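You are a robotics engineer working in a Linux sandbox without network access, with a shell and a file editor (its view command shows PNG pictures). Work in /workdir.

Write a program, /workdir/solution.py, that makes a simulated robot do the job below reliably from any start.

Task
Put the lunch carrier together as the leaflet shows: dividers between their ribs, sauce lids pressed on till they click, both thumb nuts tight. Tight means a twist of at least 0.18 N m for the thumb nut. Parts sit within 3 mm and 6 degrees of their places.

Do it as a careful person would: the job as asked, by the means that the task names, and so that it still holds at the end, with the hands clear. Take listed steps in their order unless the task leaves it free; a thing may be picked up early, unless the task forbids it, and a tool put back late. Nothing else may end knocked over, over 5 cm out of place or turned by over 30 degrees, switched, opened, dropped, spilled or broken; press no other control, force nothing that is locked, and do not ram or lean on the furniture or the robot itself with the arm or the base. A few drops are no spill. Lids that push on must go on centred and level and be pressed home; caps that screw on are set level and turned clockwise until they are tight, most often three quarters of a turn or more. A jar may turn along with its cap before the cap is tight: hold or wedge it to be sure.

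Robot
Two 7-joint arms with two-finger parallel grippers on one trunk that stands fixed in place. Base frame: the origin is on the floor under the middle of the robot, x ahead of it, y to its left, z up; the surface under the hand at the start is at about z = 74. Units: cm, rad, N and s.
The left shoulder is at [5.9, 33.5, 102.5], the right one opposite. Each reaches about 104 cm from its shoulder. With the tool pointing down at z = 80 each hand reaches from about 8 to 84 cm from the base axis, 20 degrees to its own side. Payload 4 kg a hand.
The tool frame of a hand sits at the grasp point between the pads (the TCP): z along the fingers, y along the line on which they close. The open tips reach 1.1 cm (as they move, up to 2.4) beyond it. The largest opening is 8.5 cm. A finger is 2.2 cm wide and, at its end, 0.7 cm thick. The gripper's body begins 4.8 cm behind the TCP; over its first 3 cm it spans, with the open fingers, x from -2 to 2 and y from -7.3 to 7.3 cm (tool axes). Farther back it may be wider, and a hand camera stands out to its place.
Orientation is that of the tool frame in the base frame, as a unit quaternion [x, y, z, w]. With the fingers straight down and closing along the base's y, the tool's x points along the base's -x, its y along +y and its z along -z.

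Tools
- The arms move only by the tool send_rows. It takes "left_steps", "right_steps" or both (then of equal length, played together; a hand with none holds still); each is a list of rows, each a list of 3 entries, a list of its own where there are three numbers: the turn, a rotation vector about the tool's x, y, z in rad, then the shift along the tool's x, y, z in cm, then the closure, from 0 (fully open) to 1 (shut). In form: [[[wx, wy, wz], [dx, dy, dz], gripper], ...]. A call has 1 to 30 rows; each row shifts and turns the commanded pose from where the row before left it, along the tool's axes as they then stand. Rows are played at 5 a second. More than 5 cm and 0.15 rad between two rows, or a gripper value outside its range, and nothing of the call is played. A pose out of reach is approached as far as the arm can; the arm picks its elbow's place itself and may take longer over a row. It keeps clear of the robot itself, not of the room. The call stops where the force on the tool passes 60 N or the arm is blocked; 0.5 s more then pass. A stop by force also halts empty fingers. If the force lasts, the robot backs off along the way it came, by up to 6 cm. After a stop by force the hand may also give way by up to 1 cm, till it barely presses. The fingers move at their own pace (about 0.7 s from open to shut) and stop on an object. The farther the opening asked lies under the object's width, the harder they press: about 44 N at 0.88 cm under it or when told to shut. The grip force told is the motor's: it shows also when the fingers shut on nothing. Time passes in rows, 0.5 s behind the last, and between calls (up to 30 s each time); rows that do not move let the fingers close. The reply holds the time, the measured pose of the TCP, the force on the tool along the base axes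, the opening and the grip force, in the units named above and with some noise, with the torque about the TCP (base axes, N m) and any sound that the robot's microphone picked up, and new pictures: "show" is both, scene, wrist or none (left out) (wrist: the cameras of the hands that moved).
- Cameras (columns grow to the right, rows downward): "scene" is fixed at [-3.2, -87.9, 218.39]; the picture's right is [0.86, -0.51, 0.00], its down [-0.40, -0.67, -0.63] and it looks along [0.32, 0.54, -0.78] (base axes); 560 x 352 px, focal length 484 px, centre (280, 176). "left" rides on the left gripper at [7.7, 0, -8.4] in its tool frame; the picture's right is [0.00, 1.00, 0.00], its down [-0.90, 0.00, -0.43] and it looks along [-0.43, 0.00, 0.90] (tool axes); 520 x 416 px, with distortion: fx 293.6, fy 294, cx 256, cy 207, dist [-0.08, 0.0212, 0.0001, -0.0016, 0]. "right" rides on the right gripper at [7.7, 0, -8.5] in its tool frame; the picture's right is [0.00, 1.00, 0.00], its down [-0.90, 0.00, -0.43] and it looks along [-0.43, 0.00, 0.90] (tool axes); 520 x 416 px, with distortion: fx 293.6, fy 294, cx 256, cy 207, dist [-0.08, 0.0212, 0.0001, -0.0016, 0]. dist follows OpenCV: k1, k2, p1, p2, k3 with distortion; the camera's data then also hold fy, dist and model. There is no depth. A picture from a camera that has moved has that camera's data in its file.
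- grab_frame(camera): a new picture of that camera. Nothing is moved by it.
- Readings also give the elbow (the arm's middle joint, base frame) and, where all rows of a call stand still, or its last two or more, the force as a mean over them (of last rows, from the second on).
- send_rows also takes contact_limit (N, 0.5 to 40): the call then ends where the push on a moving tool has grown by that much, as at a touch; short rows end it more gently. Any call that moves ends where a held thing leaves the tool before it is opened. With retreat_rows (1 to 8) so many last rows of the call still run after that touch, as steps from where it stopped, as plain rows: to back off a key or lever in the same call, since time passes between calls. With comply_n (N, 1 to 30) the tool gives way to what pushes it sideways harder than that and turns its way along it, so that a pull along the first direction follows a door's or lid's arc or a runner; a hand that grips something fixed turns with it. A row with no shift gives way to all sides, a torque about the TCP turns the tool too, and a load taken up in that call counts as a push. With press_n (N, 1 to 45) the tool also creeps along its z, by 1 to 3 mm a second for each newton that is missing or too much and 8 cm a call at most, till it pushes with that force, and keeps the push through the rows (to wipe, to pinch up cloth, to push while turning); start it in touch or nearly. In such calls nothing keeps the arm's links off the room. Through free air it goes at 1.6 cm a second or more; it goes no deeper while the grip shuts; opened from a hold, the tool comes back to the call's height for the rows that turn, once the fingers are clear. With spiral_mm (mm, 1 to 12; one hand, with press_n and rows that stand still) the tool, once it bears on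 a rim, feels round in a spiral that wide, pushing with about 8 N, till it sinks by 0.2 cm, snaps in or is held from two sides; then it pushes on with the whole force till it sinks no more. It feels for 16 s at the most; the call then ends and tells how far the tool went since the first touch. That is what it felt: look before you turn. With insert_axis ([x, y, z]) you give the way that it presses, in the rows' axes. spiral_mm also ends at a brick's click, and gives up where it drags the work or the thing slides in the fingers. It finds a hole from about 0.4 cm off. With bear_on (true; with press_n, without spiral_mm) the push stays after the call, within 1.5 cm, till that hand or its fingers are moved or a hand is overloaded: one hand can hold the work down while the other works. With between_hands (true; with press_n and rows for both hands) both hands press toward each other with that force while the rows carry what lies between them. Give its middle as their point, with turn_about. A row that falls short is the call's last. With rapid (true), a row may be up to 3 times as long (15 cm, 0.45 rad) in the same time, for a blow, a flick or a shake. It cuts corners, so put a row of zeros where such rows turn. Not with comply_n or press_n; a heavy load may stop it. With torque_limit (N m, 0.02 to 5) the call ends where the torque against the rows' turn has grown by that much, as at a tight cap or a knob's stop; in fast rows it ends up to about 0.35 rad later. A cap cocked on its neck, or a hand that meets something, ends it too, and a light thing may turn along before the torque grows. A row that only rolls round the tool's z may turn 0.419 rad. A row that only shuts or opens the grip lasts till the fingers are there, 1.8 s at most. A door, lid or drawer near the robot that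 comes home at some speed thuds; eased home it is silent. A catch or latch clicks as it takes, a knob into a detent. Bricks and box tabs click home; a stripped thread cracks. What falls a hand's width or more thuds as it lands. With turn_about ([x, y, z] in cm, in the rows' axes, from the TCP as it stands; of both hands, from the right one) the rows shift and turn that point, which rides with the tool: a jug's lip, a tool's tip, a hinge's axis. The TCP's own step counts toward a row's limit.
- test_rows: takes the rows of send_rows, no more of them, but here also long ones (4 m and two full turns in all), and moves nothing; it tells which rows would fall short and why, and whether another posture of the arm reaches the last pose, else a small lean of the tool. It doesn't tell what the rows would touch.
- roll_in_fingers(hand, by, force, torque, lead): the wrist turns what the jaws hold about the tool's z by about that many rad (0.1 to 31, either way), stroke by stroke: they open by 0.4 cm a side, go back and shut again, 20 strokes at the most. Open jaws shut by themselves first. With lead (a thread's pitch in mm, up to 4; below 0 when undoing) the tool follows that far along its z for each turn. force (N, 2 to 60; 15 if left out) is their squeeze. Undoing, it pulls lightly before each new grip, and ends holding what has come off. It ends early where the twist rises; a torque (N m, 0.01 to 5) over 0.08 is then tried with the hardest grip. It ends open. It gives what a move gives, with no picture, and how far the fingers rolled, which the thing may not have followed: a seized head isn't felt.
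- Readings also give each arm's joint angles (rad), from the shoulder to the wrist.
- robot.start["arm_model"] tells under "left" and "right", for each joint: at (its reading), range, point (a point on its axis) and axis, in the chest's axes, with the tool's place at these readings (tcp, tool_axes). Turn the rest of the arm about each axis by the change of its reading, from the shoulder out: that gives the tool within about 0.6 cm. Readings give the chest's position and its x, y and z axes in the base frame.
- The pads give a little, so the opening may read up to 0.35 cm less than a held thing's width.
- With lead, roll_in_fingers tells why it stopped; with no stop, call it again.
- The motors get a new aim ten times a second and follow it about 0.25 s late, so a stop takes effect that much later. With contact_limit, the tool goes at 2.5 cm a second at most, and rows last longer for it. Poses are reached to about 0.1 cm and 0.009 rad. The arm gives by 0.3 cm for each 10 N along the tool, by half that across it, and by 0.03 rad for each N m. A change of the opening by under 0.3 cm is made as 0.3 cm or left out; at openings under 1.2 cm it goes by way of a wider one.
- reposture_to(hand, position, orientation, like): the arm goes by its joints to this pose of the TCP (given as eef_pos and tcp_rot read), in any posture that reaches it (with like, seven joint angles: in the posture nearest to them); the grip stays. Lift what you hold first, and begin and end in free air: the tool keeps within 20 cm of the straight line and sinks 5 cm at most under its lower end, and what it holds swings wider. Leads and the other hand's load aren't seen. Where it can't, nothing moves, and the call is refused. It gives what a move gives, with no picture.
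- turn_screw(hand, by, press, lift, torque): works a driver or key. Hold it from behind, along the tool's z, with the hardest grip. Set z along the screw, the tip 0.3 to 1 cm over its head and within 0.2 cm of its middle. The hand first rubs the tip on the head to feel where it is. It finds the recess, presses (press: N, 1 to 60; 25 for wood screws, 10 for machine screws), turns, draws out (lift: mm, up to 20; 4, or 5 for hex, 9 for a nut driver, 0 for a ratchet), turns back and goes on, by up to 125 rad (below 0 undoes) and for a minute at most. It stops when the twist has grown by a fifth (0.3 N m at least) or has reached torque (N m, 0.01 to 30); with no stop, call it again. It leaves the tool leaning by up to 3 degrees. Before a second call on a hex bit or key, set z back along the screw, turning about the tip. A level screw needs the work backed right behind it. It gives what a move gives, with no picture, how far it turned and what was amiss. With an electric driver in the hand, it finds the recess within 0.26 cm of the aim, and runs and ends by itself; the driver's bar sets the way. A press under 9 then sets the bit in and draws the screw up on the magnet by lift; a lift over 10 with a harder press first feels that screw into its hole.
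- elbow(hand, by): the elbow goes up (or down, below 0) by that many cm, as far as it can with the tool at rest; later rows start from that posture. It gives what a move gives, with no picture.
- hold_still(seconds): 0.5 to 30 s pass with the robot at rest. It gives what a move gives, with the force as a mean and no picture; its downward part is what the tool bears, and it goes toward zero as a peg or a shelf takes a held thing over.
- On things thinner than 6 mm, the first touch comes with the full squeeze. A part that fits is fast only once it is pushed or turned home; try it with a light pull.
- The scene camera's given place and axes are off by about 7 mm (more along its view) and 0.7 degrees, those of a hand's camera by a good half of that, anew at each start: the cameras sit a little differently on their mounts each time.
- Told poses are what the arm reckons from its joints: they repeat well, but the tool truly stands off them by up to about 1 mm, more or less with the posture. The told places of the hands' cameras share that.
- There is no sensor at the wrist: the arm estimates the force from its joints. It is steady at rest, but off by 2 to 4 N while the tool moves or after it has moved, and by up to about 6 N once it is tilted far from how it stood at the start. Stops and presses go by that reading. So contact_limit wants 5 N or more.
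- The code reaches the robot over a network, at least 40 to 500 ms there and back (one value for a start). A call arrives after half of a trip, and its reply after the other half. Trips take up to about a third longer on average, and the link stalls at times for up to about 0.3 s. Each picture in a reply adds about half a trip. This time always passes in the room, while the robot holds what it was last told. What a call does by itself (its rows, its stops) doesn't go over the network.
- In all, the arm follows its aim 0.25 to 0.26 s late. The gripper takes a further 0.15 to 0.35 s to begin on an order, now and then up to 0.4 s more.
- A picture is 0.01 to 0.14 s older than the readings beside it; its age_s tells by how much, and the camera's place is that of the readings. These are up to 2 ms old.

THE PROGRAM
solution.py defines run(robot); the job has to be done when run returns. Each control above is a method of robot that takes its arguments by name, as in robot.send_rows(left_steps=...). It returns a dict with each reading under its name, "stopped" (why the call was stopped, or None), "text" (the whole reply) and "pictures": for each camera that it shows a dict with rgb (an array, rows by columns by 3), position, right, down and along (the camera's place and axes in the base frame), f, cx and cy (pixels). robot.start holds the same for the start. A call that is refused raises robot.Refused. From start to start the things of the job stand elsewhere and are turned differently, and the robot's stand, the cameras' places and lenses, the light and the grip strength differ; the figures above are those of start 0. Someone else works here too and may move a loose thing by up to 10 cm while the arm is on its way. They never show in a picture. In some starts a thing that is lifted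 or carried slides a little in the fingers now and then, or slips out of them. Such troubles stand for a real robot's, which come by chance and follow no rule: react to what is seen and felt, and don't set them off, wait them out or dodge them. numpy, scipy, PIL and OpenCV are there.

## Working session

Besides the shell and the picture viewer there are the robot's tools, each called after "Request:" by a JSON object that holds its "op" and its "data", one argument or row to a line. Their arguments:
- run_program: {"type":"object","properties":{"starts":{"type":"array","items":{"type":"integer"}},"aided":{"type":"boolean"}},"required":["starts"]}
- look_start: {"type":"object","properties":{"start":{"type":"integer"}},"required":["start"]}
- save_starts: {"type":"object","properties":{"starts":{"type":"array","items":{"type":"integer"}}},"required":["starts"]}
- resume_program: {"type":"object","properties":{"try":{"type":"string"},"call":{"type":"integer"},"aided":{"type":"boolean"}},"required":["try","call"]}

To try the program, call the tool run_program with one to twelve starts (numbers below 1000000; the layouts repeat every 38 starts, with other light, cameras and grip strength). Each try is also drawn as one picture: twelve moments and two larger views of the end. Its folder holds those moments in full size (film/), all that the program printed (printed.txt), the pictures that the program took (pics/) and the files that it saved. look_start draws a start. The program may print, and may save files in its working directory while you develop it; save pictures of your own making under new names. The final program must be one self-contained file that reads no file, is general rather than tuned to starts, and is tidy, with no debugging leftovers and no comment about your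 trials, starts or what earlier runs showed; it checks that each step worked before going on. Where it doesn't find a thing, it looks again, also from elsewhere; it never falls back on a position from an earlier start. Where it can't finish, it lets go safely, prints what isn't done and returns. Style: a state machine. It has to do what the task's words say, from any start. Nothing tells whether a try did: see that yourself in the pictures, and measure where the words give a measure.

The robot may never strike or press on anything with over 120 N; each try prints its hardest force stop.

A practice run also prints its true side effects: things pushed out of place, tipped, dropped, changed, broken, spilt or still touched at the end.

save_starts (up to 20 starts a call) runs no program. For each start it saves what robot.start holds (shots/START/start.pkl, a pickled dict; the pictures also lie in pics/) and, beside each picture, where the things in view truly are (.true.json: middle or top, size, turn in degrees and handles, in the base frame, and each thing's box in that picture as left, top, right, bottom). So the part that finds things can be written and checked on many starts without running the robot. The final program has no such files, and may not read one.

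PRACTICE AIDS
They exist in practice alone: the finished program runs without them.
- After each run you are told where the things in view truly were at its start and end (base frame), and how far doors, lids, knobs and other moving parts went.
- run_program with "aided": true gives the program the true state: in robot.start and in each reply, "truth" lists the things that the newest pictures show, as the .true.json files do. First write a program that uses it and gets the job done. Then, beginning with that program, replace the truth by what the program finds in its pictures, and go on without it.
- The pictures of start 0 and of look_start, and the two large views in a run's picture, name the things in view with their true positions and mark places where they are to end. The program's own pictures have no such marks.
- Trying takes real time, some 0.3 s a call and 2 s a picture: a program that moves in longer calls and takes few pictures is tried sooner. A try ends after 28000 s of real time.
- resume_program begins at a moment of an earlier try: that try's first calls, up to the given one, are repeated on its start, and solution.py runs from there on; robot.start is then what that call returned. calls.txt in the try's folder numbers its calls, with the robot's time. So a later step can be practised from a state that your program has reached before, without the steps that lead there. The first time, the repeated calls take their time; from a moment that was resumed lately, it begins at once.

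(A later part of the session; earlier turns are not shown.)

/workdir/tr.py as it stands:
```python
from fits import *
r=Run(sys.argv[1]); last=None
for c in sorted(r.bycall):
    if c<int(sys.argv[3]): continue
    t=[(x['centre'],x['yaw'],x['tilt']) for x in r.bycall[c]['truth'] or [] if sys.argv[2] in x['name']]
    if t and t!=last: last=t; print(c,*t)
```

Request:
{"op": "run_program", "data": {
  "starts": [159,164,165,168,169,171,172,173,175,176,177,179],
  "aided": true
}}

```text
start 159: the program ran to its end; ended at 1425 s after 680 calls; force stops 0; side effects: none; picture: runs/030_start159/film.png
truly, at the start (base frame, cm): lunch carrier frame middle [71.3, 16.4, 83.8], turned -172.0 degrees; blue enamel pot middle [75.8, 34.8, 77.5], turned -44.0 degrees; steel pot lid middle [80.2, -7.8, 75.6], turned -92.0 degrees; pot divider middle [69.3, -22.0, 76.5], turned -92.0 degrees; white enamel pot middle [56.0, 52.2, 77.5], turned 78.0 degrees; steel pot lid middle [79.8, -22.3, 75.6], turned -92.0 degrees; pot divider middle [63.8, -21.9, 76.5], turned -92.0 degrees; red enamel pot middle [75.6, 49.5, 77.5], turned -44.0 degrees; steel pot lid middle [66.4, -7.5, 75.6], turned -92.0 degrees; yellow sauce cup middle [62.9, 38.1, 76.1], turned -89.0 degrees; orange sauce cup middle [57.8, 12.3, 75.3], turned -35.0 degrees; handle bar middle [56.4, -8.7, 77.2], turned -92.0 degrees; yellow sauce lid middle [55.6, 30.8, 75.4], turned -179.0 degrees; thumb nut middle [56.9, -21.2, 75.6], turned 178.0 degrees; orange sauce lid middle [55.5, 37.9, 75.4], turned -179.0 degrees; thumb nut middle [56.7, -27.0, 75.6], turned 178.0 degrees
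truly, at the end (base frame, cm): lunch carrier frame middle [55.0, 8.1, 83.8], turned 133.0 degrees; blue enamel pot middle [55.0, 8.2, 77.2], turned -47.0 degrees; steel pot lid middle [55.0, 8.1, 90.9], turned -81.0 degrees; white enamel pot middle [55.0, 8.1, 83.0], turned 133.0 degrees; steel pot lid middle [55.0, 8.2, 85.2], turned -106.0 degrees; red enamel pot middle [55.0, 8.1, 88.7], turned -47.0 degrees; steel pot lid middle [55.0, 8.2, 79.4], turned -79.0 degrees; yellow sauce cup middle [56.6, 6.4, 87.7], turned -45.0 degrees; orange sauce cup middle [53.3, 10.0, 87.7], turned -33.0 degrees; handle bar middle [55.0, 8.1, 94.1], turned -48.0 degrees; yellow sauce lid middle [56.6, 6.4, 89.1], turned -122.0 degrees; thumb nut middle [59.5, 3.3, 92.9], turned 19.0 degrees; orange sauce lid middle [53.3, 10.0, 89.1], turned -94.0 degrees; thumb nut middle [50.5, 12.9, 92.9], turned 177.0 degrees; enamel pot board middle [67.4, 42.2, 74.4], turned -89.0 degrees
Setback with the divider: it slipped out of the fingers
Setback with the red pot: it has been moved
Setback with the lid: it slipped out of the fingers
The lunch carrier is put together.

start 164: the program ran to its end; ended at 1429 s after 668 calls; force stops 0; side effects: none; picture: runs/030_start164/film.png
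truly, at the start (base frame, cm): lunch carrier frame middle [65.8, 5.3, 83.8], turned -10.0 degrees; blue enamel pot middle [70.3, 30.0, 77.5], turned -43.0 degrees; steel pot lid middle [72.7, -12.4, 75.6], turned -92.0 degrees; pot divider middle [61.8, -26.6, 76.5], turned -92.0 degrees; white enamel pot middle [53.3, 44.2, 77.5], turned -43.0 degrees; steel pot lid middle [72.3, -26.9, 75.6], turned -92.0 degrees; pot divider middle [56.3, -26.4, 76.5], turned -92.0 degrees; red enamel pot middle [69.9, 44.7, 77.5], turned -43.0 degrees; steel pot lid middle [58.9, -12.0, 75.6], turned -92.0 degrees; yellow sauce cup middle [57.4, 33.2, 76.1], turned -88.0 degrees; orange sauce cup middle [51.8, 12.7, 75.3], turned 33.0 degrees; handle bar middle [48.9, -13.2, 77.2], turned -92.0 degrees; yellow sauce lid middle [50.1, 25.7, 75.4], turned -178.0 degrees; thumb nut middle [49.3, -25.7, 75.6], turned 178.0 degrees; orange sauce lid middle [49.9, 32.9, 75.4], turned -178.0 degrees; thumb nut middle [49.2, -31.5, 75.6], turned 178.0 degrees
truly, at the end (base frame, cm): lunch carrier frame middle [52.8, 7.3, 83.8], turned -47.0 degrees; blue enamel pot middle [52.8, 7.4, 77.2], turned -47.0 degrees; white enamel pot middle [52.8, 7.4, 83.0], turned -47.0 degrees; steel pot lid middle [52.8, 7.4, 85.2], turned -62.0 degrees; red enamel pot middle [52.8, 7.4, 88.7], turned -47.0 degrees; steel pot lid middle [52.8, 7.4, 79.4], turned -82.0 degrees; yellow sauce cup middle [54.4, 5.6, 87.7], turned -66.0 degrees; orange sauce cup middle [51.1, 9.2, 87.7], turned 44.0 degrees; yellow sauce lid middle [54.4, 5.6, 89.1], turned -118.0 degrees; orange sauce lid middle [51.1, 9.2, 89.1], turned -93.0 degrees; enamel pot board middle [61.8, 37.3, 74.4], turned -88.0 degrees
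Setback with the orange cup: it slipped out of the fingers
Setback with the lid: it has been moved
The lunch carrier is put together.

start 165: the program ran to its end; ended at 1342 s after 594 calls; force stops 0; side effects: none; picture: runs/030_start165/film.png
truly, at the start (base frame, cm): lunch carrier frame middle [74.7, 3.4, 83.8], turned -100.0 degrees; blue enamel pot middle [75.4, 24.7, 77.5], turned -48.0 degrees; steel pot lid middle [77.7, -15.5, 75.6], turned -90.0 degrees; pot divider middle [67.2, -30.0, 76.5], turned -90.0 degrees; white enamel pot middle [56.0, 45.6, 77.5], turned -92.0 degrees; steel pot lid middle [78.9, -31.7, 75.6], turned 148.0 degrees; pot divider middle [61.7, -30.0, 76.5], turned -90.0 degrees; red enamel pot middle [76.0, 39.4, 77.5], turned -48.0 degrees; steel pot lid middle [63.9, -15.5, 75.6], turned -90.0 degrees; yellow sauce cup middle [62.8, 28.8, 76.1], turned -93.0 degrees; orange sauce cup middle [62.4, 21.6, 76.1], turned -93.0 degrees; handle bar middle [53.9, -17.0, 77.2], turned -90.0 degrees; yellow sauce lid middle [55.0, 21.9, 75.4], turned 177.0 degrees; thumb nut middle [54.7, -29.5, 75.6], turned 180.0 degrees; orange sauce lid middle [54.7, 30.6, 75.4], turned -112.0 degrees; thumb nut middle [56.3, -36.2, 75.6], turned -91.0 degrees
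truly, at the end (base frame, cm): lunch carrier frame middle [57.1, 1.8, 83.8], turned -47.0 degrees; blue enamel pot middle [57.1, 1.8, 77.2], turned -47.0 degrees; steel pot lid middle [57.1, 1.9, 90.9], turned -75.0 degrees; white enamel pot middle [57.1, 1.9, 83.0], turned -47.0 degrees; steel pot lid middle [57.1, 1.9, 85.2], turned 134.0 degrees; red enamel pot middle [57.1, 1.8, 88.7], turned -48.0 degrees; steel pot lid middle [57.1, 1.8, 79.4], turned -80.0 degrees; yellow sauce cup middle [58.8, 0.0, 87.7], turned -81.0 degrees; orange sauce cup middle [55.5, 3.6, 87.7], turned -82.0 degrees; handle bar middle [57.1, 1.8, 94.1], turned -48.0 degrees; yellow sauce lid middle [58.8, 0.0, 89.1], turned -122.0 degrees; thumb nut middle [61.6, -3.0, 92.9], turned 27.0 degrees; orange sauce lid middle [55.5, 3.6, 89.1], turned -21.0 degrees; thumb nut middle [52.6, 6.7, 92.9], turned -60.0 degrees; enamel pot board middle [67.4, 32.6, 74.4], turned -93.0 degrees
The lunch carrier is put together.

start 168: the program ran to its end; ended at 1420 s after 636 calls; force stops 0; side effects: none; picture: runs/030_start168/film.png
truly, at the start (base frame, cm): lunch carrier frame middle [68.9, 7.1, 83.8], turned -17.0 degrees; blue enamel pot middle [71.0, 29.5, 77.5], turned -45.0 degrees; steel pot lid middle [72.7, -10.5, 75.6], turned -90.0 degrees; pot divider middle [62.2, -25.0, 76.5], turned -90.0 degrees; white enamel pot middle [54.4, 44.2, 77.5], turned -45.0 degrees; steel pot lid middle [72.7, -25.0, 75.6], turned -90.0 degrees; pot divider middle [56.7, -25.0, 76.5], turned -90.0 degrees; red enamel pot middle [71.0, 44.2, 77.5], turned -45.0 degrees; steel pot lid middle [58.9, -10.5, 75.6], turned -90.0 degrees; yellow sauce cup middle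 [58.2, 33.0, 76.1], turned -90.0 degrees; orange sauce cup middle [51.0, 8.2, 75.3], turned 74.0 degrees; handle bar middle [48.9, -12.0, 77.2], turned -90.0 degrees; yellow sauce lid middle [50.7, 25.8, 75.4], turned 180.0 degrees; thumb nut middle [49.7, -24.5, 75.6], turned 180.0 degrees; orange sauce lid middle [50.7, 33.0, 75.4], turned 180.0 degrees; thumb nut middle [49.7, -30.3, 75.6], turned 180.0 degrees
truly, at the end (base frame, cm): lunch carrier frame middle [52.2, 8.0, 83.8], turned -48.0 degrees; blue enamel pot middle [52.2, 8.0, 77.2], turned -48.0 degrees; steel pot lid middle [52.3, 8.1, 90.9], turned -89.0 degrees; white enamel pot middle [52.1, 8.1, 83.0], turned -48.0 degrees; steel pot lid middle [52.2, 8.1, 85.2], turned -66.0 degrees; red enamel pot middle [52.2, 8.1, 88.7], turned -48.0 degrees; steel pot lid middle [52.3, 8.0, 79.4], turned -81.0 degrees; yellow sauce cup middle [53.9, 6.3, 87.7], turned -79.0 degrees; orange sauce cup middle [50.6, 9.9, 87.7], turned -6.0 degrees; handle bar middle [52.2, 8.0, 94.1], turned -48.0 degrees; yellow sauce lid middle [54.0, 6.3, 89.2], turned -124.0 degrees; orange sauce lid middle [50.6, 9.9, 89.1], turned -90.0 degrees; thumb nut middle [56.6, 3.1, 92.9], turned 31.0 degrees; enamel pot board middle [62.7, 37.0, 74.4], turned -90.0 degrees
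The lunch carrier is put together.

start 169: the program ran to its end; ended at 1391 s after 616 calls; force stops 0; side effects: none; picture: runs/030_start169/film.png
truly, at the start (base frame, cm): lunch carrier frame middle [70.6, 15.1, 83.8], turned -25.0 degrees; blue enamel pot middle [70.5, 31.1, 77.5], turned -177.0 degrees; steel pot lid middle [73.6, -7.2, 75.6], turned -95.0 degrees; pot divider middle [62.0, -20.8, 76.5], turned -95.0 degrees; white enamel pot middle [50.2, 56.8, 77.5], turned -40.0 degrees; steel pot lid middle [72.5, -20.9, 75.6], turned -104.0 degrees; pot divider middle [56.5, -20.4, 76.5], turned -95.0 degrees; red enamel pot middle [71.7, 49.6, 77.5], turned -49.0 degrees; steel pot lid middle [59.9, -6.1, 75.6], turned -95.0 degrees; yellow sauce cup middle [58.2, 39.4, 76.1], turned -94.0 degrees; orange sauce cup middle [57.7, 32.2, 76.1], turned -94.0 degrees; handle bar middle [49.8, -6.8, 77.2], turned -95.0 degrees; yellow sauce lid middle [48.5, 33.6, 75.4], turned -58.0 degrees; thumb nut middle [49.9, -17.5, 75.6], turned -105.0 degrees; orange sauce lid middle [50.7, 39.9, 75.4], turned 176.0 degrees; thumb nut middle [49.1, -25.1, 75.6], turned 175.0 degrees
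truly, at the end (base frame, cm): lunch carrier frame middle [51.5, 9.4, 83.8], turned -47.0 degrees; blue enamel pot middle [51.5, 9.5, 77.3], turned 133.0 degrees; steel pot lid middle [51.6, 9.5, 90.9], turned -82.0 degrees; white enamel pot middle [51.4, 9.5, 83.0], turned -47.0 degrees; steel pot lid middle [51.5, 9.4, 85.2], turned -79.0 degrees; red enamel pot middle [51.5, 9.4, 88.7], turned -47.0 degrees; steel pot lid middle [51.5, 9.4, 79.4], turned -83.0 degrees; yellow sauce cup middle [53.3, 7.7, 87.7], turned -76.0 degrees; orange sauce cup middle [49.9, 11.3, 87.7], turned -81.0 degrees; handle bar middle [51.6, 9.4, 94.1], turned -48.0 degrees; yellow sauce lid middle [53.3, 7.7, 89.2], turned 6.0 degrees; thumb nut middle [47.0, 14.3, 92.9], turned -22.0 degrees; orange sauce lid middle [49.9, 11.3, 89.2], turned -98.0 degrees; thumb nut middle [56.0, 4.6, 92.9], turned 23.0 degrees; enamel pot board middle [62.9, 43.0, 74.4], turned -94.0 degrees
The lunch carrier is put together.

start 171: the program ran to its end; ended at 1477 s after 615 calls; force stops 0; side effects: none; picture: runs/030_start171/film.png
truly, at the start (base frame, cm): lunch carrier frame middle [71.2, 9.1, 83.8], turned 10.0 degrees; blue enamel pot middle [71.3, 28.1, 77.5], turned -11.0 degrees; steel pot lid middle [74.3, -11.3, 75.6], turned -91.0 degrees; pot divider middle [63.7, -25.7, 76.5], turned -91.0 degrees; white enamel pot middle [48.5, 49.2, 77.5], turned 8.0 degrees; steel pot lid middle [74.2, -25.8, 75.6], turned -91.0 degrees; pot divider middle [58.2, -25.7, 76.5], turned -91.0 degrees; red enamel pot middle [76.3, 45.5, 77.5], turned -177.0 degrees; steel pot lid middle [59.8, -13.0, 75.6], turned -85.0 degrees; yellow sauce cup middle [57.5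, 34.7, 76.1], turned -87.0 degrees; orange sauce cup middle [52.8, 11.5, 75.3], turned 130.0 degrees; handle bar middle [49.0, -11.1, 77.2], turned -109.0 degrees; yellow sauce lid middle [50.4, 27.2, 75.4], turned -177.0 degrees; thumb nut middle [51.4, -23.9, 75.6], turned -89.0 degrees; orange sauce lid middle [50.0, 34.3, 75.4], turned -177.0 degrees; thumb nut middle [51.1, -30.9, 75.6], turned 179.0 degrees
truly, at the end (base frame, cm): lunch carrier frame middle [53.1, 6.7, 83.8], turned -48.0 degrees; blue enamel pot middle [53.1, 6.7, 77.2], turned -47.0 degrees; white enamel pot middle [53.1, 6.7, 83.0], turned -47.0 degrees; steel pot lid middle [53.2, 6.7, 85.2], turned -63.0 degrees; red enamel pot middle [53.1, 6.7, 88.7], turned 133.0 degrees; steel pot lid middle [53.1, 6.7, 79.4], turned -87.0 degrees; yellow sauce cup middle [51.5, 8.5, 87.7], turned -74.0 degrees; orange sauce cup middle [54.7, 4.9, 87.7], turned -168.0 degrees; handle bar middle [53.2, 6.7, 94.1], turned -48.0 degrees; yellow sauce lid middle [51.5, 8.5, 89.1], turned -92.0 degrees; orange sauce lid middle [54.7, 4.9, 89.1], turned -119.0 degrees; enamel pot board middle [61.8, 38.9, 74.4], turned -87.0 degrees
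The lunch carrier is put together.

start 172: the program ran to its end; ended at 1564 s after 642 calls; force stops 0; side effects: none; picture: runs/030_start172/film.png
truly, at the start (base frame, cm): lunch carrier frame middle [71.1, 9.0, 83.8], turned -58.0 degrees; blue enamel pot middle [70.2, 29.9, 77.5], turned -46.0 degrees; steel pot lid middle [72.7, -10.5, 75.6], turned -90.0 degrees; pot divider middle [62.2, -25.0, 76.5], turned -90.0 degrees; white enamel pot middle [50.0, 49.5, 77.5], turned -124.0 degrees; steel pot lid middle [73.1, -23.4, 75.6], turned 101.0 degrees; pot divider middle [56.7, -25.0, 76.5], turned -90.0 degrees; red enamel pot middle [70.5, 44.6, 77.5], turned -46.0 degrees; steel pot lid middle [58.9, -10.5, 75.6], turned -90.0 degrees; yellow sauce cup middle [56.9, 36.7, 76.1], turned -4.0 degrees; orange sauce cup middle [52.4, 5.1, 75.3], turned 35.0 degrees; handle bar middle [62.0, -35.5, 76.4], turned -2.0 degrees; yellow sauce lid middle [49.9, 26.5, 75.4], turned 179.0 degrees; thumb nut middle [49.7, -24.5, 75.6], turned 180.0 degrees; orange sauce lid middle [50.0, 33.7, 75.4], turned 179.0 degrees; thumb nut middle [49.7, -30.3, 75.6], turned 180.0 degrees
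truly, at the end (base frame, cm): lunch carrier frame middle [52.0, 8.1, 83.8], turned -49.0 degrees; blue enamel pot middle [52.0, 8.1, 77.2], turned -49.0 degrees; white enamel pot middle [52.0, 8.1, 83.0], turned -49.0 degrees; steel pot lid middle [52.0, 8.2, 85.2], turned 130.0 degrees; red enamel pot middle [52.0, 8.2, 88.7], turned -49.0 degrees; steel pot lid middle [52.1, 8.1, 79.4], turned -94.0 degrees; yellow sauce cup middle [53.7, 6.3, 87.7], turned 27.0 degrees; orange sauce cup middle [50.4, 10.0, 87.7], turned -45.0 degrees; yellow sauce lid middle [53.7, 6.3, 89.1], turned -125.0 degrees; orange sauce lid middle [50.5, 10.0, 89.2], turned -95.0 degrees; enamel pot board middle [62.1, 37.5, 74.4], turned -91.0 degrees
The lunch carrier is put together.

start 173: the program ran to its end; ended at 1263 s after 583 calls; force stops 0; side effects: none; picture: runs/030_start173/film.png
truly, at the start (base frame, cm): lunch carrier frame middle [64.2, 7.9, 83.8], turned -44.0 degrees; blue enamel pot middle [71.0, 29.5, 77.5], turned -45.0 degrees; steel pot lid middle [73.6, -11.3, 75.6], turned -87.0 degrees; pot divider middle [63.9, -26.4, 76.5], turned -87.0 degrees; white enamel pot middle [54.4, 44.2, 77.5], turned -45.0 degrees; steel pot lid middle [74.4, -25.8, 75.6], turned -87.0 degrees; pot divider middle [58.4, -26.7, 76.5], turned -87.0 degrees; red enamel pot middle [71.0, 44.2, 77.5], turned -45.0 degrees; steel pot lid middle [59.8, -12.1, 75.6], turned -87.0 degrees; yellow sauce cup middle [58.2, 33.0, 76.1], turned -90.0 degrees; orange sauce cup middle [58.2, 25.8, 76.1], turned -90.0 degrees; handle bar middle [49.9, -14.1, 77.2], turned -87.0 degrees; yellow sauce lid middle [49.9, 25.1, 75.4], turned -76.0 degrees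; thumb nut middle [51.4, -26.5, 75.6], turned -177.0 degrees; orange sauce lid middle [50.7, 33.0, 75.4], turned 180.0 degrees; thumb nut middle [51.3, -31.2, 75.6], turned 36.0 degrees
truly, at the end (base frame, cm): lunch carrier frame middle [53.0, 7.2, 83.8], turned -49.0 degrees; blue enamel pot middle [53.0, 7.1, 77.2], turned -48.0 degrees; steel pot lid middle [53.1, 7.2, 90.9], turned -76.0 degrees; white enamel pot middle [53.0, 7.2, 83.0], turned -49.0 degrees; steel pot lid middle [53.1, 7.2, 85.2], turned -61.0 degrees; red enamel pot middle [53.0, 7.2, 88.7], turned -49.0 degrees; steel pot lid middle [53.1, 7.1, 79.4], turned -78.0 degrees; yellow sauce cup middle [54.6, 5.4, 87.7], turned -76.0 degrees; orange sauce cup middle [51.4, 9.0, 87.7], turned -81.0 degrees; handle bar middle [53.0, 7.2, 94.1], turned -49.0 degrees; yellow sauce lid middle [54.6, 5.4, 89.1], turned -19.0 degrees; thumb nut middle [48.6, 12.1, 92.9], turned -152.0 degrees; orange sauce lid middle [51.5, 9.0, 89.2], turned -90.0 degrees; thumb nut middle [57.3, 2.2, 92.9], turned 63.0 degrees; enamel pot board middle [62.7, 37.0, 74.4], turned -90.0 degrees
The lunch carrier is put together.

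start 175: the program ran to its end; ended at 1547 s after 666 calls; force stops 0; side effects: none; picture: runs/030_start175/film.png
truly, at the start (base frame, cm): lunch carrier frame middle [71.7, 4.4, 83.8], turned -125.0 degrees; blue enamel pot middle [70.5, 24.9, 77.5], turned -48.0 degrees; steel pot lid middle [74.6, -15.8, 75.6], turned -86.0 degrees; pot divider middle [65.3, -31.0, 76.5], turned -86.0 degrees; white enamel pot middle [48.4, 44.7, 77.5], turned 101.0 degrees; steel pot lid middle [75.7, -30.2, 75.6], turned -86.0 degrees; pot divider middle [59.8, -31.4, 76.5], turned -86.0 degrees; red enamel pot middle [71.2, 39.6, 77.5], turned -48.0 degrees; steel pot lid middle [60.8, -16.8, 75.6], turned -86.0 degrees; yellow sauce cup middle [57.9, 29.0, 76.1], turned -93.0 degrees; orange sauce cup middle [52.5, 4.9, 75.3], turned -173.0 degrees; handle bar middle [51.0, -19.1, 77.2], turned -86.0 degrees; yellow sauce lid middle [50.1, 22.1, 75.4], turned 177.0 degrees; thumb nut middle [52.8, -31.5, 75.6], turned -176.0 degrees; orange sauce lid middle [50.6, 28.3, 75.4], turned 169.0 degrees; thumb nut middle [53.2, -37.3, 75.6], turned -176.0 degrees
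truly, at the end (base frame, cm): lunch carrier frame middle [54.4, 3.2, 83.8], turned 132.0 degrees; blue enamel pot middle [54.4, 3.3, 77.3], turned -48.0 degrees; steel pot lid middle [54.4, 3.0, 90.9], turned -105.0 degrees; white enamel pot middle [54.4, 3.2, 83.0], turned 131.0 degrees; steel pot lid middle [54.4, 3.3, 85.2], turned -55.0 degrees; red enamel pot middle [54.4, 3.1, 88.8], turned -48.0 degrees; steel pot lid middle [54.3, 3.3, 79.4], turned -86.0 degrees; yellow sauce cup middle [56.0, 1.3, 87.7], turned -78.0 degrees; orange sauce cup middle [52.7, 5.0, 87.7], turned -116.0 degrees; handle bar middle [54.4, 3.1, 94.2], turned -48.0 degrees; yellow sauce lid middle [56.0, 1.3, 89.1], turned -124.0 degrees; thumb nut middle [50.0, 8.1, 93.0], turned 112.0 degrees; orange sauce lid middle [52.7, 5.0, 89.1], turned -108.0 degrees; enamel pot board middle [62.6, 32.8, 74.4], turned -93.0 degrees
Setback with the divider: it slipped out of the fingers
Setback with the lid: it slipped out of the fingers
The lunch carrier is put together.

start 176: the program ran to its end; ended at 1289 s after 617 calls; force stops 0; side effects: none; picture: runs/030_start176/film.png
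truly, at the start (base frame, cm): lunch carrier frame middle [68.0, 9.0, 83.8], turned -101.0 degrees; blue enamel pot middle [71.0, 29.5, 77.5], turned -45.0 degrees; steel pot lid middle [76.1, -11.7, 75.6], turned -92.0 degrees; pot divider middle [65.1, -25.8, 76.5], turned -92.0 degrees; white enamel pot middle [52.1, 43.4, 77.5], turned 5.0 degrees; steel pot lid middle [75.6, -26.2, 75.6], turned -92.0 degrees; pot divider middle [59.6, -25.7, 76.5], turned -92.0 degrees; red enamel pot middle [71.0, 44.2, 77.5], turned -45.0 degrees; steel pot lid middle [62.3, -11.2, 75.6], turned -92.0 degrees; yellow sauce cup middle [58.2, 33.0, 76.1], turned -90.0 degrees; orange sauce cup middle [52.4, 9.4, 75.3], turned -32.0 degrees; handle bar middle [52.3, -12.4, 77.2], turned -92.0 degrees; yellow sauce lid middle [50.7, 25.8, 75.4], turned 180.0 degrees; thumb nut middle [52.7, -24.9, 75.6], turned 178.0 degrees; orange sauce lid middle [50.7, 33.0, 75.4], turned 180.0 degrees; thumb nut middle [52.5, -30.7, 75.6], turned 178.0 degrees
truly, at the end (base frame, cm): lunch carrier frame middle [52.2, 7.0, 83.8], turned -47.0 degrees; blue enamel pot middle [52.2, 7.0, 77.2], turned -47.0 degrees; steel pot lid middle [52.3, 7.1, 90.9], turned -112.0 degrees; white enamel pot middle [52.1, 7.1, 83.0], turned -48.0 degrees; steel pot lid middle [52.2, 7.2, 85.2], turned -61.0 degrees; red enamel pot middle [52.2, 7.1, 88.7], turned -47.0 degrees; steel pot lid middle [52.2, 7.0, 79.4], turned -94.0 degrees; yellow sauce cup middle [53.8, 5.3, 87.7], turned -74.0 degrees; orange sauce cup middle [50.5, 8.9, 87.7], turned -15.0 degrees; handle bar middle [52.2, 7.1, 94.1], turned -48.0 degrees; yellow sauce lid middle [53.8, 5.3, 89.1], turned -126.0 degrees; thumb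 nut middle [47.7, 11.9, 92.9], turned -154.0 degrees; orange sauce lid middle [50.5, 8.9, 89.1], turned -93.0 degrees; enamel pot board middle [62.7, 37.0, 74.4], turned -90.0 degrees
The lunch carrier is put together.

start 177: the program ran to its end; ended at 1350 s after 626 calls; force stops 0; side effects: none; picture: runs/030_start177/film.png
truly, at the start (base frame, cm): lunch carrier frame middle [74.9, -0.9, 83.8], turned -14.0 degrees; blue enamel pot middle [76.0, 19.5, 77.5], turned -45.0 degrees; steel pot lid middle [77.7, -20.5, 75.6], turned -90.0 degrees; pot divider middle [67.2, -35.0, 76.5], turned -90.0 degrees; white enamel pot middle [54.9, 40.4, 77.5], turned -121.0 degrees; steel pot lid middle [77.7, -35.0, 75.6], turned -90.0 degrees; pot divider middle [61.7, -35.0, 76.5], turned -90.0 degrees; red enamel pot middle [76.0, 34.2, 77.5], turned -45.0 degrees; steel pot lid middle [63.9, -20.5, 75.6], turned -90.0 degrees; yellow sauce cup middle [63.2, 23.0, 76.1], turned -90.0 degrees; orange sauce cup middle [57.7, 3.7, 75.3], turned 38.0 degrees; handle bar middle [51.8, -21.5, 77.2], turned 85.0 degrees; yellow sauce lid middle [55.7, 15.8, 75.4], turned 180.0 degrees; thumb nut middle [54.7, -34.5, 75.6], turned 180.0 degrees; orange sauce lid middle [55.7, 23.0, 75.4], turned 180.0 degrees; thumb nut middle [54.7, -40.3, 75.6], turned 180.0 degrees
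truly, at the end (base frame, cm): lunch carrier frame middle [58.1, -0.2, 83.8], turned -49.0 degrees; blue enamel pot middle [58.0, -0.2, 77.2], turned -49.0 degrees; white enamel pot middle [58.1, -0.2, 83.0], turned -49.0 degrees; steel pot lid middle [58.2, -0.1, 85.2], turned -52.0 degrees; red enamel pot middle [58.1, -0.2, 88.7], turned -49.0 degrees; steel pot lid middle [58.0, -0.2, 79.4], turned -94.0 degrees; yellow sauce cup middle [59.7, -2.1, 87.7], turned -79.0 degrees; orange sauce cup middle [56.5, 1.6, 87.7], turned -46.0 degrees; handle bar middle [58.1, -0.2, 94.1], turned 131.0 degrees; yellow sauce lid middle [59.7, -2.1, 89.1], turned -94.0 degrees; thumb nut middle [62.5, -5.1, 92.9], turned 28.0 degrees; orange sauce lid middle [56.5, 1.6, 89.1], turned -97.0 degrees
The lunch carrier is put together.

start 179: the program ran to its end; ended at 207 s after 75 calls; force stops 0; side effects: none; picture: runs/030_start179/film.png
truly, at the start (base frame, cm): lunch carrier frame middle [64.3, -0.5, 83.8], turned 3.0 degrees; blue enamel pot middle [70.4, 19.6, 77.5], turned -47.0 degrees; steel pot lid middle [74.0, -22.4, 75.6], turned -90.0 degrees; pot divider middle [63.4, -36.9, 76.5], turned -90.0 degrees; white enamel pot middle [50.2, 41.8, 77.5], turned 90.0 degrees; steel pot lid middle [73.9, -36.9, 75.6], turned -90.0 degrees; pot divider middle [57.9, -36.8, 76.5], turned -90.0 degrees; red enamel pot middle [70.9, 34.3, 77.5], turned -47.0 degrees; steel pot lid middle [60.2, -22.3, 75.6], turned -90.0 degrees; yellow sauce cup middle [57.7, 23.5, 76.1], turned -92.0 degrees; orange sauce cup middle [56.4, 16.0, 76.1], turned -141.0 degrees; handle bar middle [50.2, -23.8, 77.2], turned -90.0 degrees; yellow sauce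 lid middle [49.9, 16.6, 75.4], turned 178.0 degrees; thumb nut middle [50.9, -36.3, 75.6], turned 180.0 degrees; orange sauce lid middle [50.2, 23.8, 75.4], turned 178.0 degrees; thumb nut middle [50.9, -42.1, 75.6], turned 180.0 degrees
truly, at the end (base frame, cm): lunch carrier frame middle [54.9, -1.9, 83.8], turned -33.0 degrees; blue enamel pot middle [70.4, 19.6, 77.5], turned -47.0 degrees; steel pot lid middle [74.0, -22.4, 75.6], turned -90.0 degrees; pot divider middle [63.4, -36.9, 76.5], turned -90.0 degrees; white enamel pot middle [50.2, 41.8, 77.5], turned 90.0 degrees; steel pot lid middle [73.9, -36.9, 75.6], turned -90.0 degrees; pot divider middle [57.9, -36.8, 76.5], turned -90.0 degrees; red enamel pot middle [70.9, 34.3, 77.5], turned -47.0 degrees; steel pot lid middle [60.2, -22.3, 75.6], turned -90.0 degrees; yellow sauce cup middle [57.7, 23.5, 76.1], turned -92.0 degrees; orange sauce cup middle [56.4, 16.0, 76.1], turned -141.0 degrees; handle bar middle [50.2, -23.8, 77.2], turned -90.0 degrees; yellow sauce lid middle [49.9, 16.6, 75.4], turned 178.0 degrees; thumb nut middle [50.9, -36.3, 75.6], turned 180.0 degrees; orange sauce lid middle [50.2, 23.8, 75.4], turned 178.0 degrees; thumb nut middle [50.9, -42.1, 75.6], turned 180.0 degrees
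Setback with the frame: it has moved in the fingers
Setback with the frame: it has moved in the fingers
Setback with the frame: it has moved in the fingers
Setback with the frame: it has moved in the fingers
Setback with the frame: it has moved in the fingers
Setback with the frame: it has moved in the fingers
Setback with the frame: it has moved in the fingers
Setback with the frame: it has moved in the fingers
Not done: blue pot, divider, lid, white pot, divider, lid, red pot, yellow cup, orange cup, yellow cap, orange cap, lid, bar, nut, nut, tightening the nuts
```

```bash
cd /workdir && export OMP_NUM_THREADS=1; sed -n '/ site /,$p' runs/030_start179/log.txt | grep -v CHECKPOINT | cut -c1-150 | head -48; python tr.py 030_start179 frame 30; CROP=0 COLS=4 ALL=1 python fits.py 030_start179 42 44 48
```

```text
[30] site 54.00,-3.00,74.00 yaw -45.0 tilt 0.0 ['frame 64.33,-0.53,74.05 yaw 2.9 tilt 0.2', 'red pot 70.96,34.14,74.79 yaw 132.9 tilt 0.2', 'white pot
[30] STATE choose None 77.8
[30] ==  frame right 4.26 -6.60,0.00,18.28 yaw -90.0 tilt 0.0 to 54.00,-3.00,74.00 yaw -45.0 tilt 0.0
[30] STATE fetch frame 77.8
[32]   refit frame 64.33,-0.49,74.02 yaw 3.4 tilt 0.2 moved [ 0.    0.04 -0.03] sup 0.56 201 [0.04 0.02 0.06]
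[34]   refit frame 64.33,-0.50,74.03 yaw 3.3 tilt 0.1 moved [-0.   -0.01  0.  ] sup 0.55 411 [0.02 0.02 0.03]
[34]   refit frame 64.32,-0.52,74.02 yaw 3.3 tilt 0.0 moved [-0.01 -0.02 -0.  ] sup 0.53 411 [0.01 0.01 0.04]
[34] STATE grasp frame 112.3
[36]   last look [-0.01  0.03 -0.02] 0.57 194
[38]   at grasp [0.03 0.01 0.03] gap 0.79 35.7
[40]      sup 0.53 0.55 146 147
[40]   held frame [ 0.02 -0.23  0.08] [ 0.89  0.25 -0.06] 0.79
[40] STATE carry frame 123.3
[42]      sup 0.16 0.32 147 155
[42] SETBACK it has moved in the fingers
[42] STATE recover frame 130.9
[44] STATE carry frame 137.1
[46]      sup 0.14 0.3 150 150
[46] SETBACK it has moved in the fingers
[46] STATE recover frame 139.6
[48] STATE carry frame 146.5
[50]      sup 0.14 0.3 150 151
[50] SETBACK it has moved in the fingers
[50] STATE recover frame 148.7
[52] STATE carry frame 155.0
[54]      sup 0.14 0.29 149 150
[54] SETBACK it has moved in the fingers
[54] STATE recover frame 157.3
[56] STATE carry frame 163.4
[58]      sup 0.15 0.28 150 150
[58] SETBACK it has moved in the fingers
[58] STATE recover frame 165.7
[60] STATE carry frame 171.9
[62]      sup 0.14 0.29 149 150
[62] SETBACK it has moved in the fingers
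[62] STATE recover frame 174.2
[64] STATE carry frame 180.3
[66]      sup 0.15 0.37 149 165
[66] SETBACK it has moved in the fingers
[66] STATE recover frame 182.6
[68] STATE carry frame 188.6
[70]      sup 0.15 0.35 149 164
[70] SETBACK it has moved in the fingers
[70] STATE give_up frame 190.9
[75] END real 468.93 cpu 55.37
32 ([64.3, -0.5, 83.8], 3.0, 0)
40 ([64.2, -0.6, 86.0], 3.0, 1)
42 ([55.1, -1.8, 83.8], -32.0, 0)
46 ([55.0, -1.9, 83.9], -32.0, 1)
50 ([54.9, -1.9, 83.8], -33.0, 0)
58 ([54.8, -1.9, 83.9], -33.0, 1)
62 ([54.8, -1.9, 83.9], -32.0, 1)
66 ([54.8, -1.9, 83.9], -33.0, 1)
70 ([54.9, -1.9, 83.9], -33.0, 1)Traceback (most recent call last):
  File "/workdir/fits.py", line 39, in <module>
    im=cv2.resize(r.view(int(call)).rgb[:,:,::-1],None,fx=1.5,fy=1.5,interpolation=cv2.INTER_CUBIC); ims.append(im); lab.append(a); continue
                  ~~~~~~^^^^^^^^^^^
  File "/workdir/fits.py", line 24, in view
    m=s.meta[(call,hand)] if hand else s.bycall[call]
                                       ~~~~~~~~^^^^^^
KeyError: 44
```

```bash
cd /workdir; ls; cat ed.py; wc -l src/*
```

```text
__pycache__
build.py
d0.pkl
dbg.py
dev.py
div.pkl
e1.py
ed.py
exp
fing.py
fits.py
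geo.pkl
geo.py
gfit.py
harness.py
lg.sh
lib.py
montage.py
old_g_job.py.txt
pics
rect.py
runs
shots
show.py
solution.py
src
src_024
src_026
src_028
src_029
src_030
start0
surv.py
t.py
t1.py
t10.py
t11.py
t2.py
t20.py
t21.py
t3.py
t30.py
t31.py
t32.py
t33.py
t34.py
t35.py
t36.py
t37.py
t38.py
t39.py
t4.py
t40.py
t41.py
t42.py
t43.py
t43s.py
t5.py
t6.py
t7.py
t8.py
t9.py
tab.py
tr.py
tr2.py
tr3.py
tw.py
tw2.py
tw3.py
unused.py
v
ver.py
B,C,D,E,F,G,H=['/workdir/src/'+n+'.py' for n in 'b_shapes c_edges d_fit e_find f_arm g_plan h_job'.split()]
def sub(p,a,b,n=1):
    s=open(p).read(); assert s.count(a)>=1,(p,a); open(p,'w').write(s.replace(a,b) if n==0 else s.replace(a,b,n))
def between(p,a,b,new):
    s=open(p).read(); i=s.index(a); j=s.index(b,i+1) if b else len(s); open(p,'w').write(s[:i]+new+s[j:])
    89 src/a_base.py
   232 src/b_shapes.py
   166 src/c_edges.py
   175 src/d_fit.py
   323 src/e_find.py
   273 src/f_arm.py
   236 src/g_plan.py
   679 src/h_job.py
  2173 total
```

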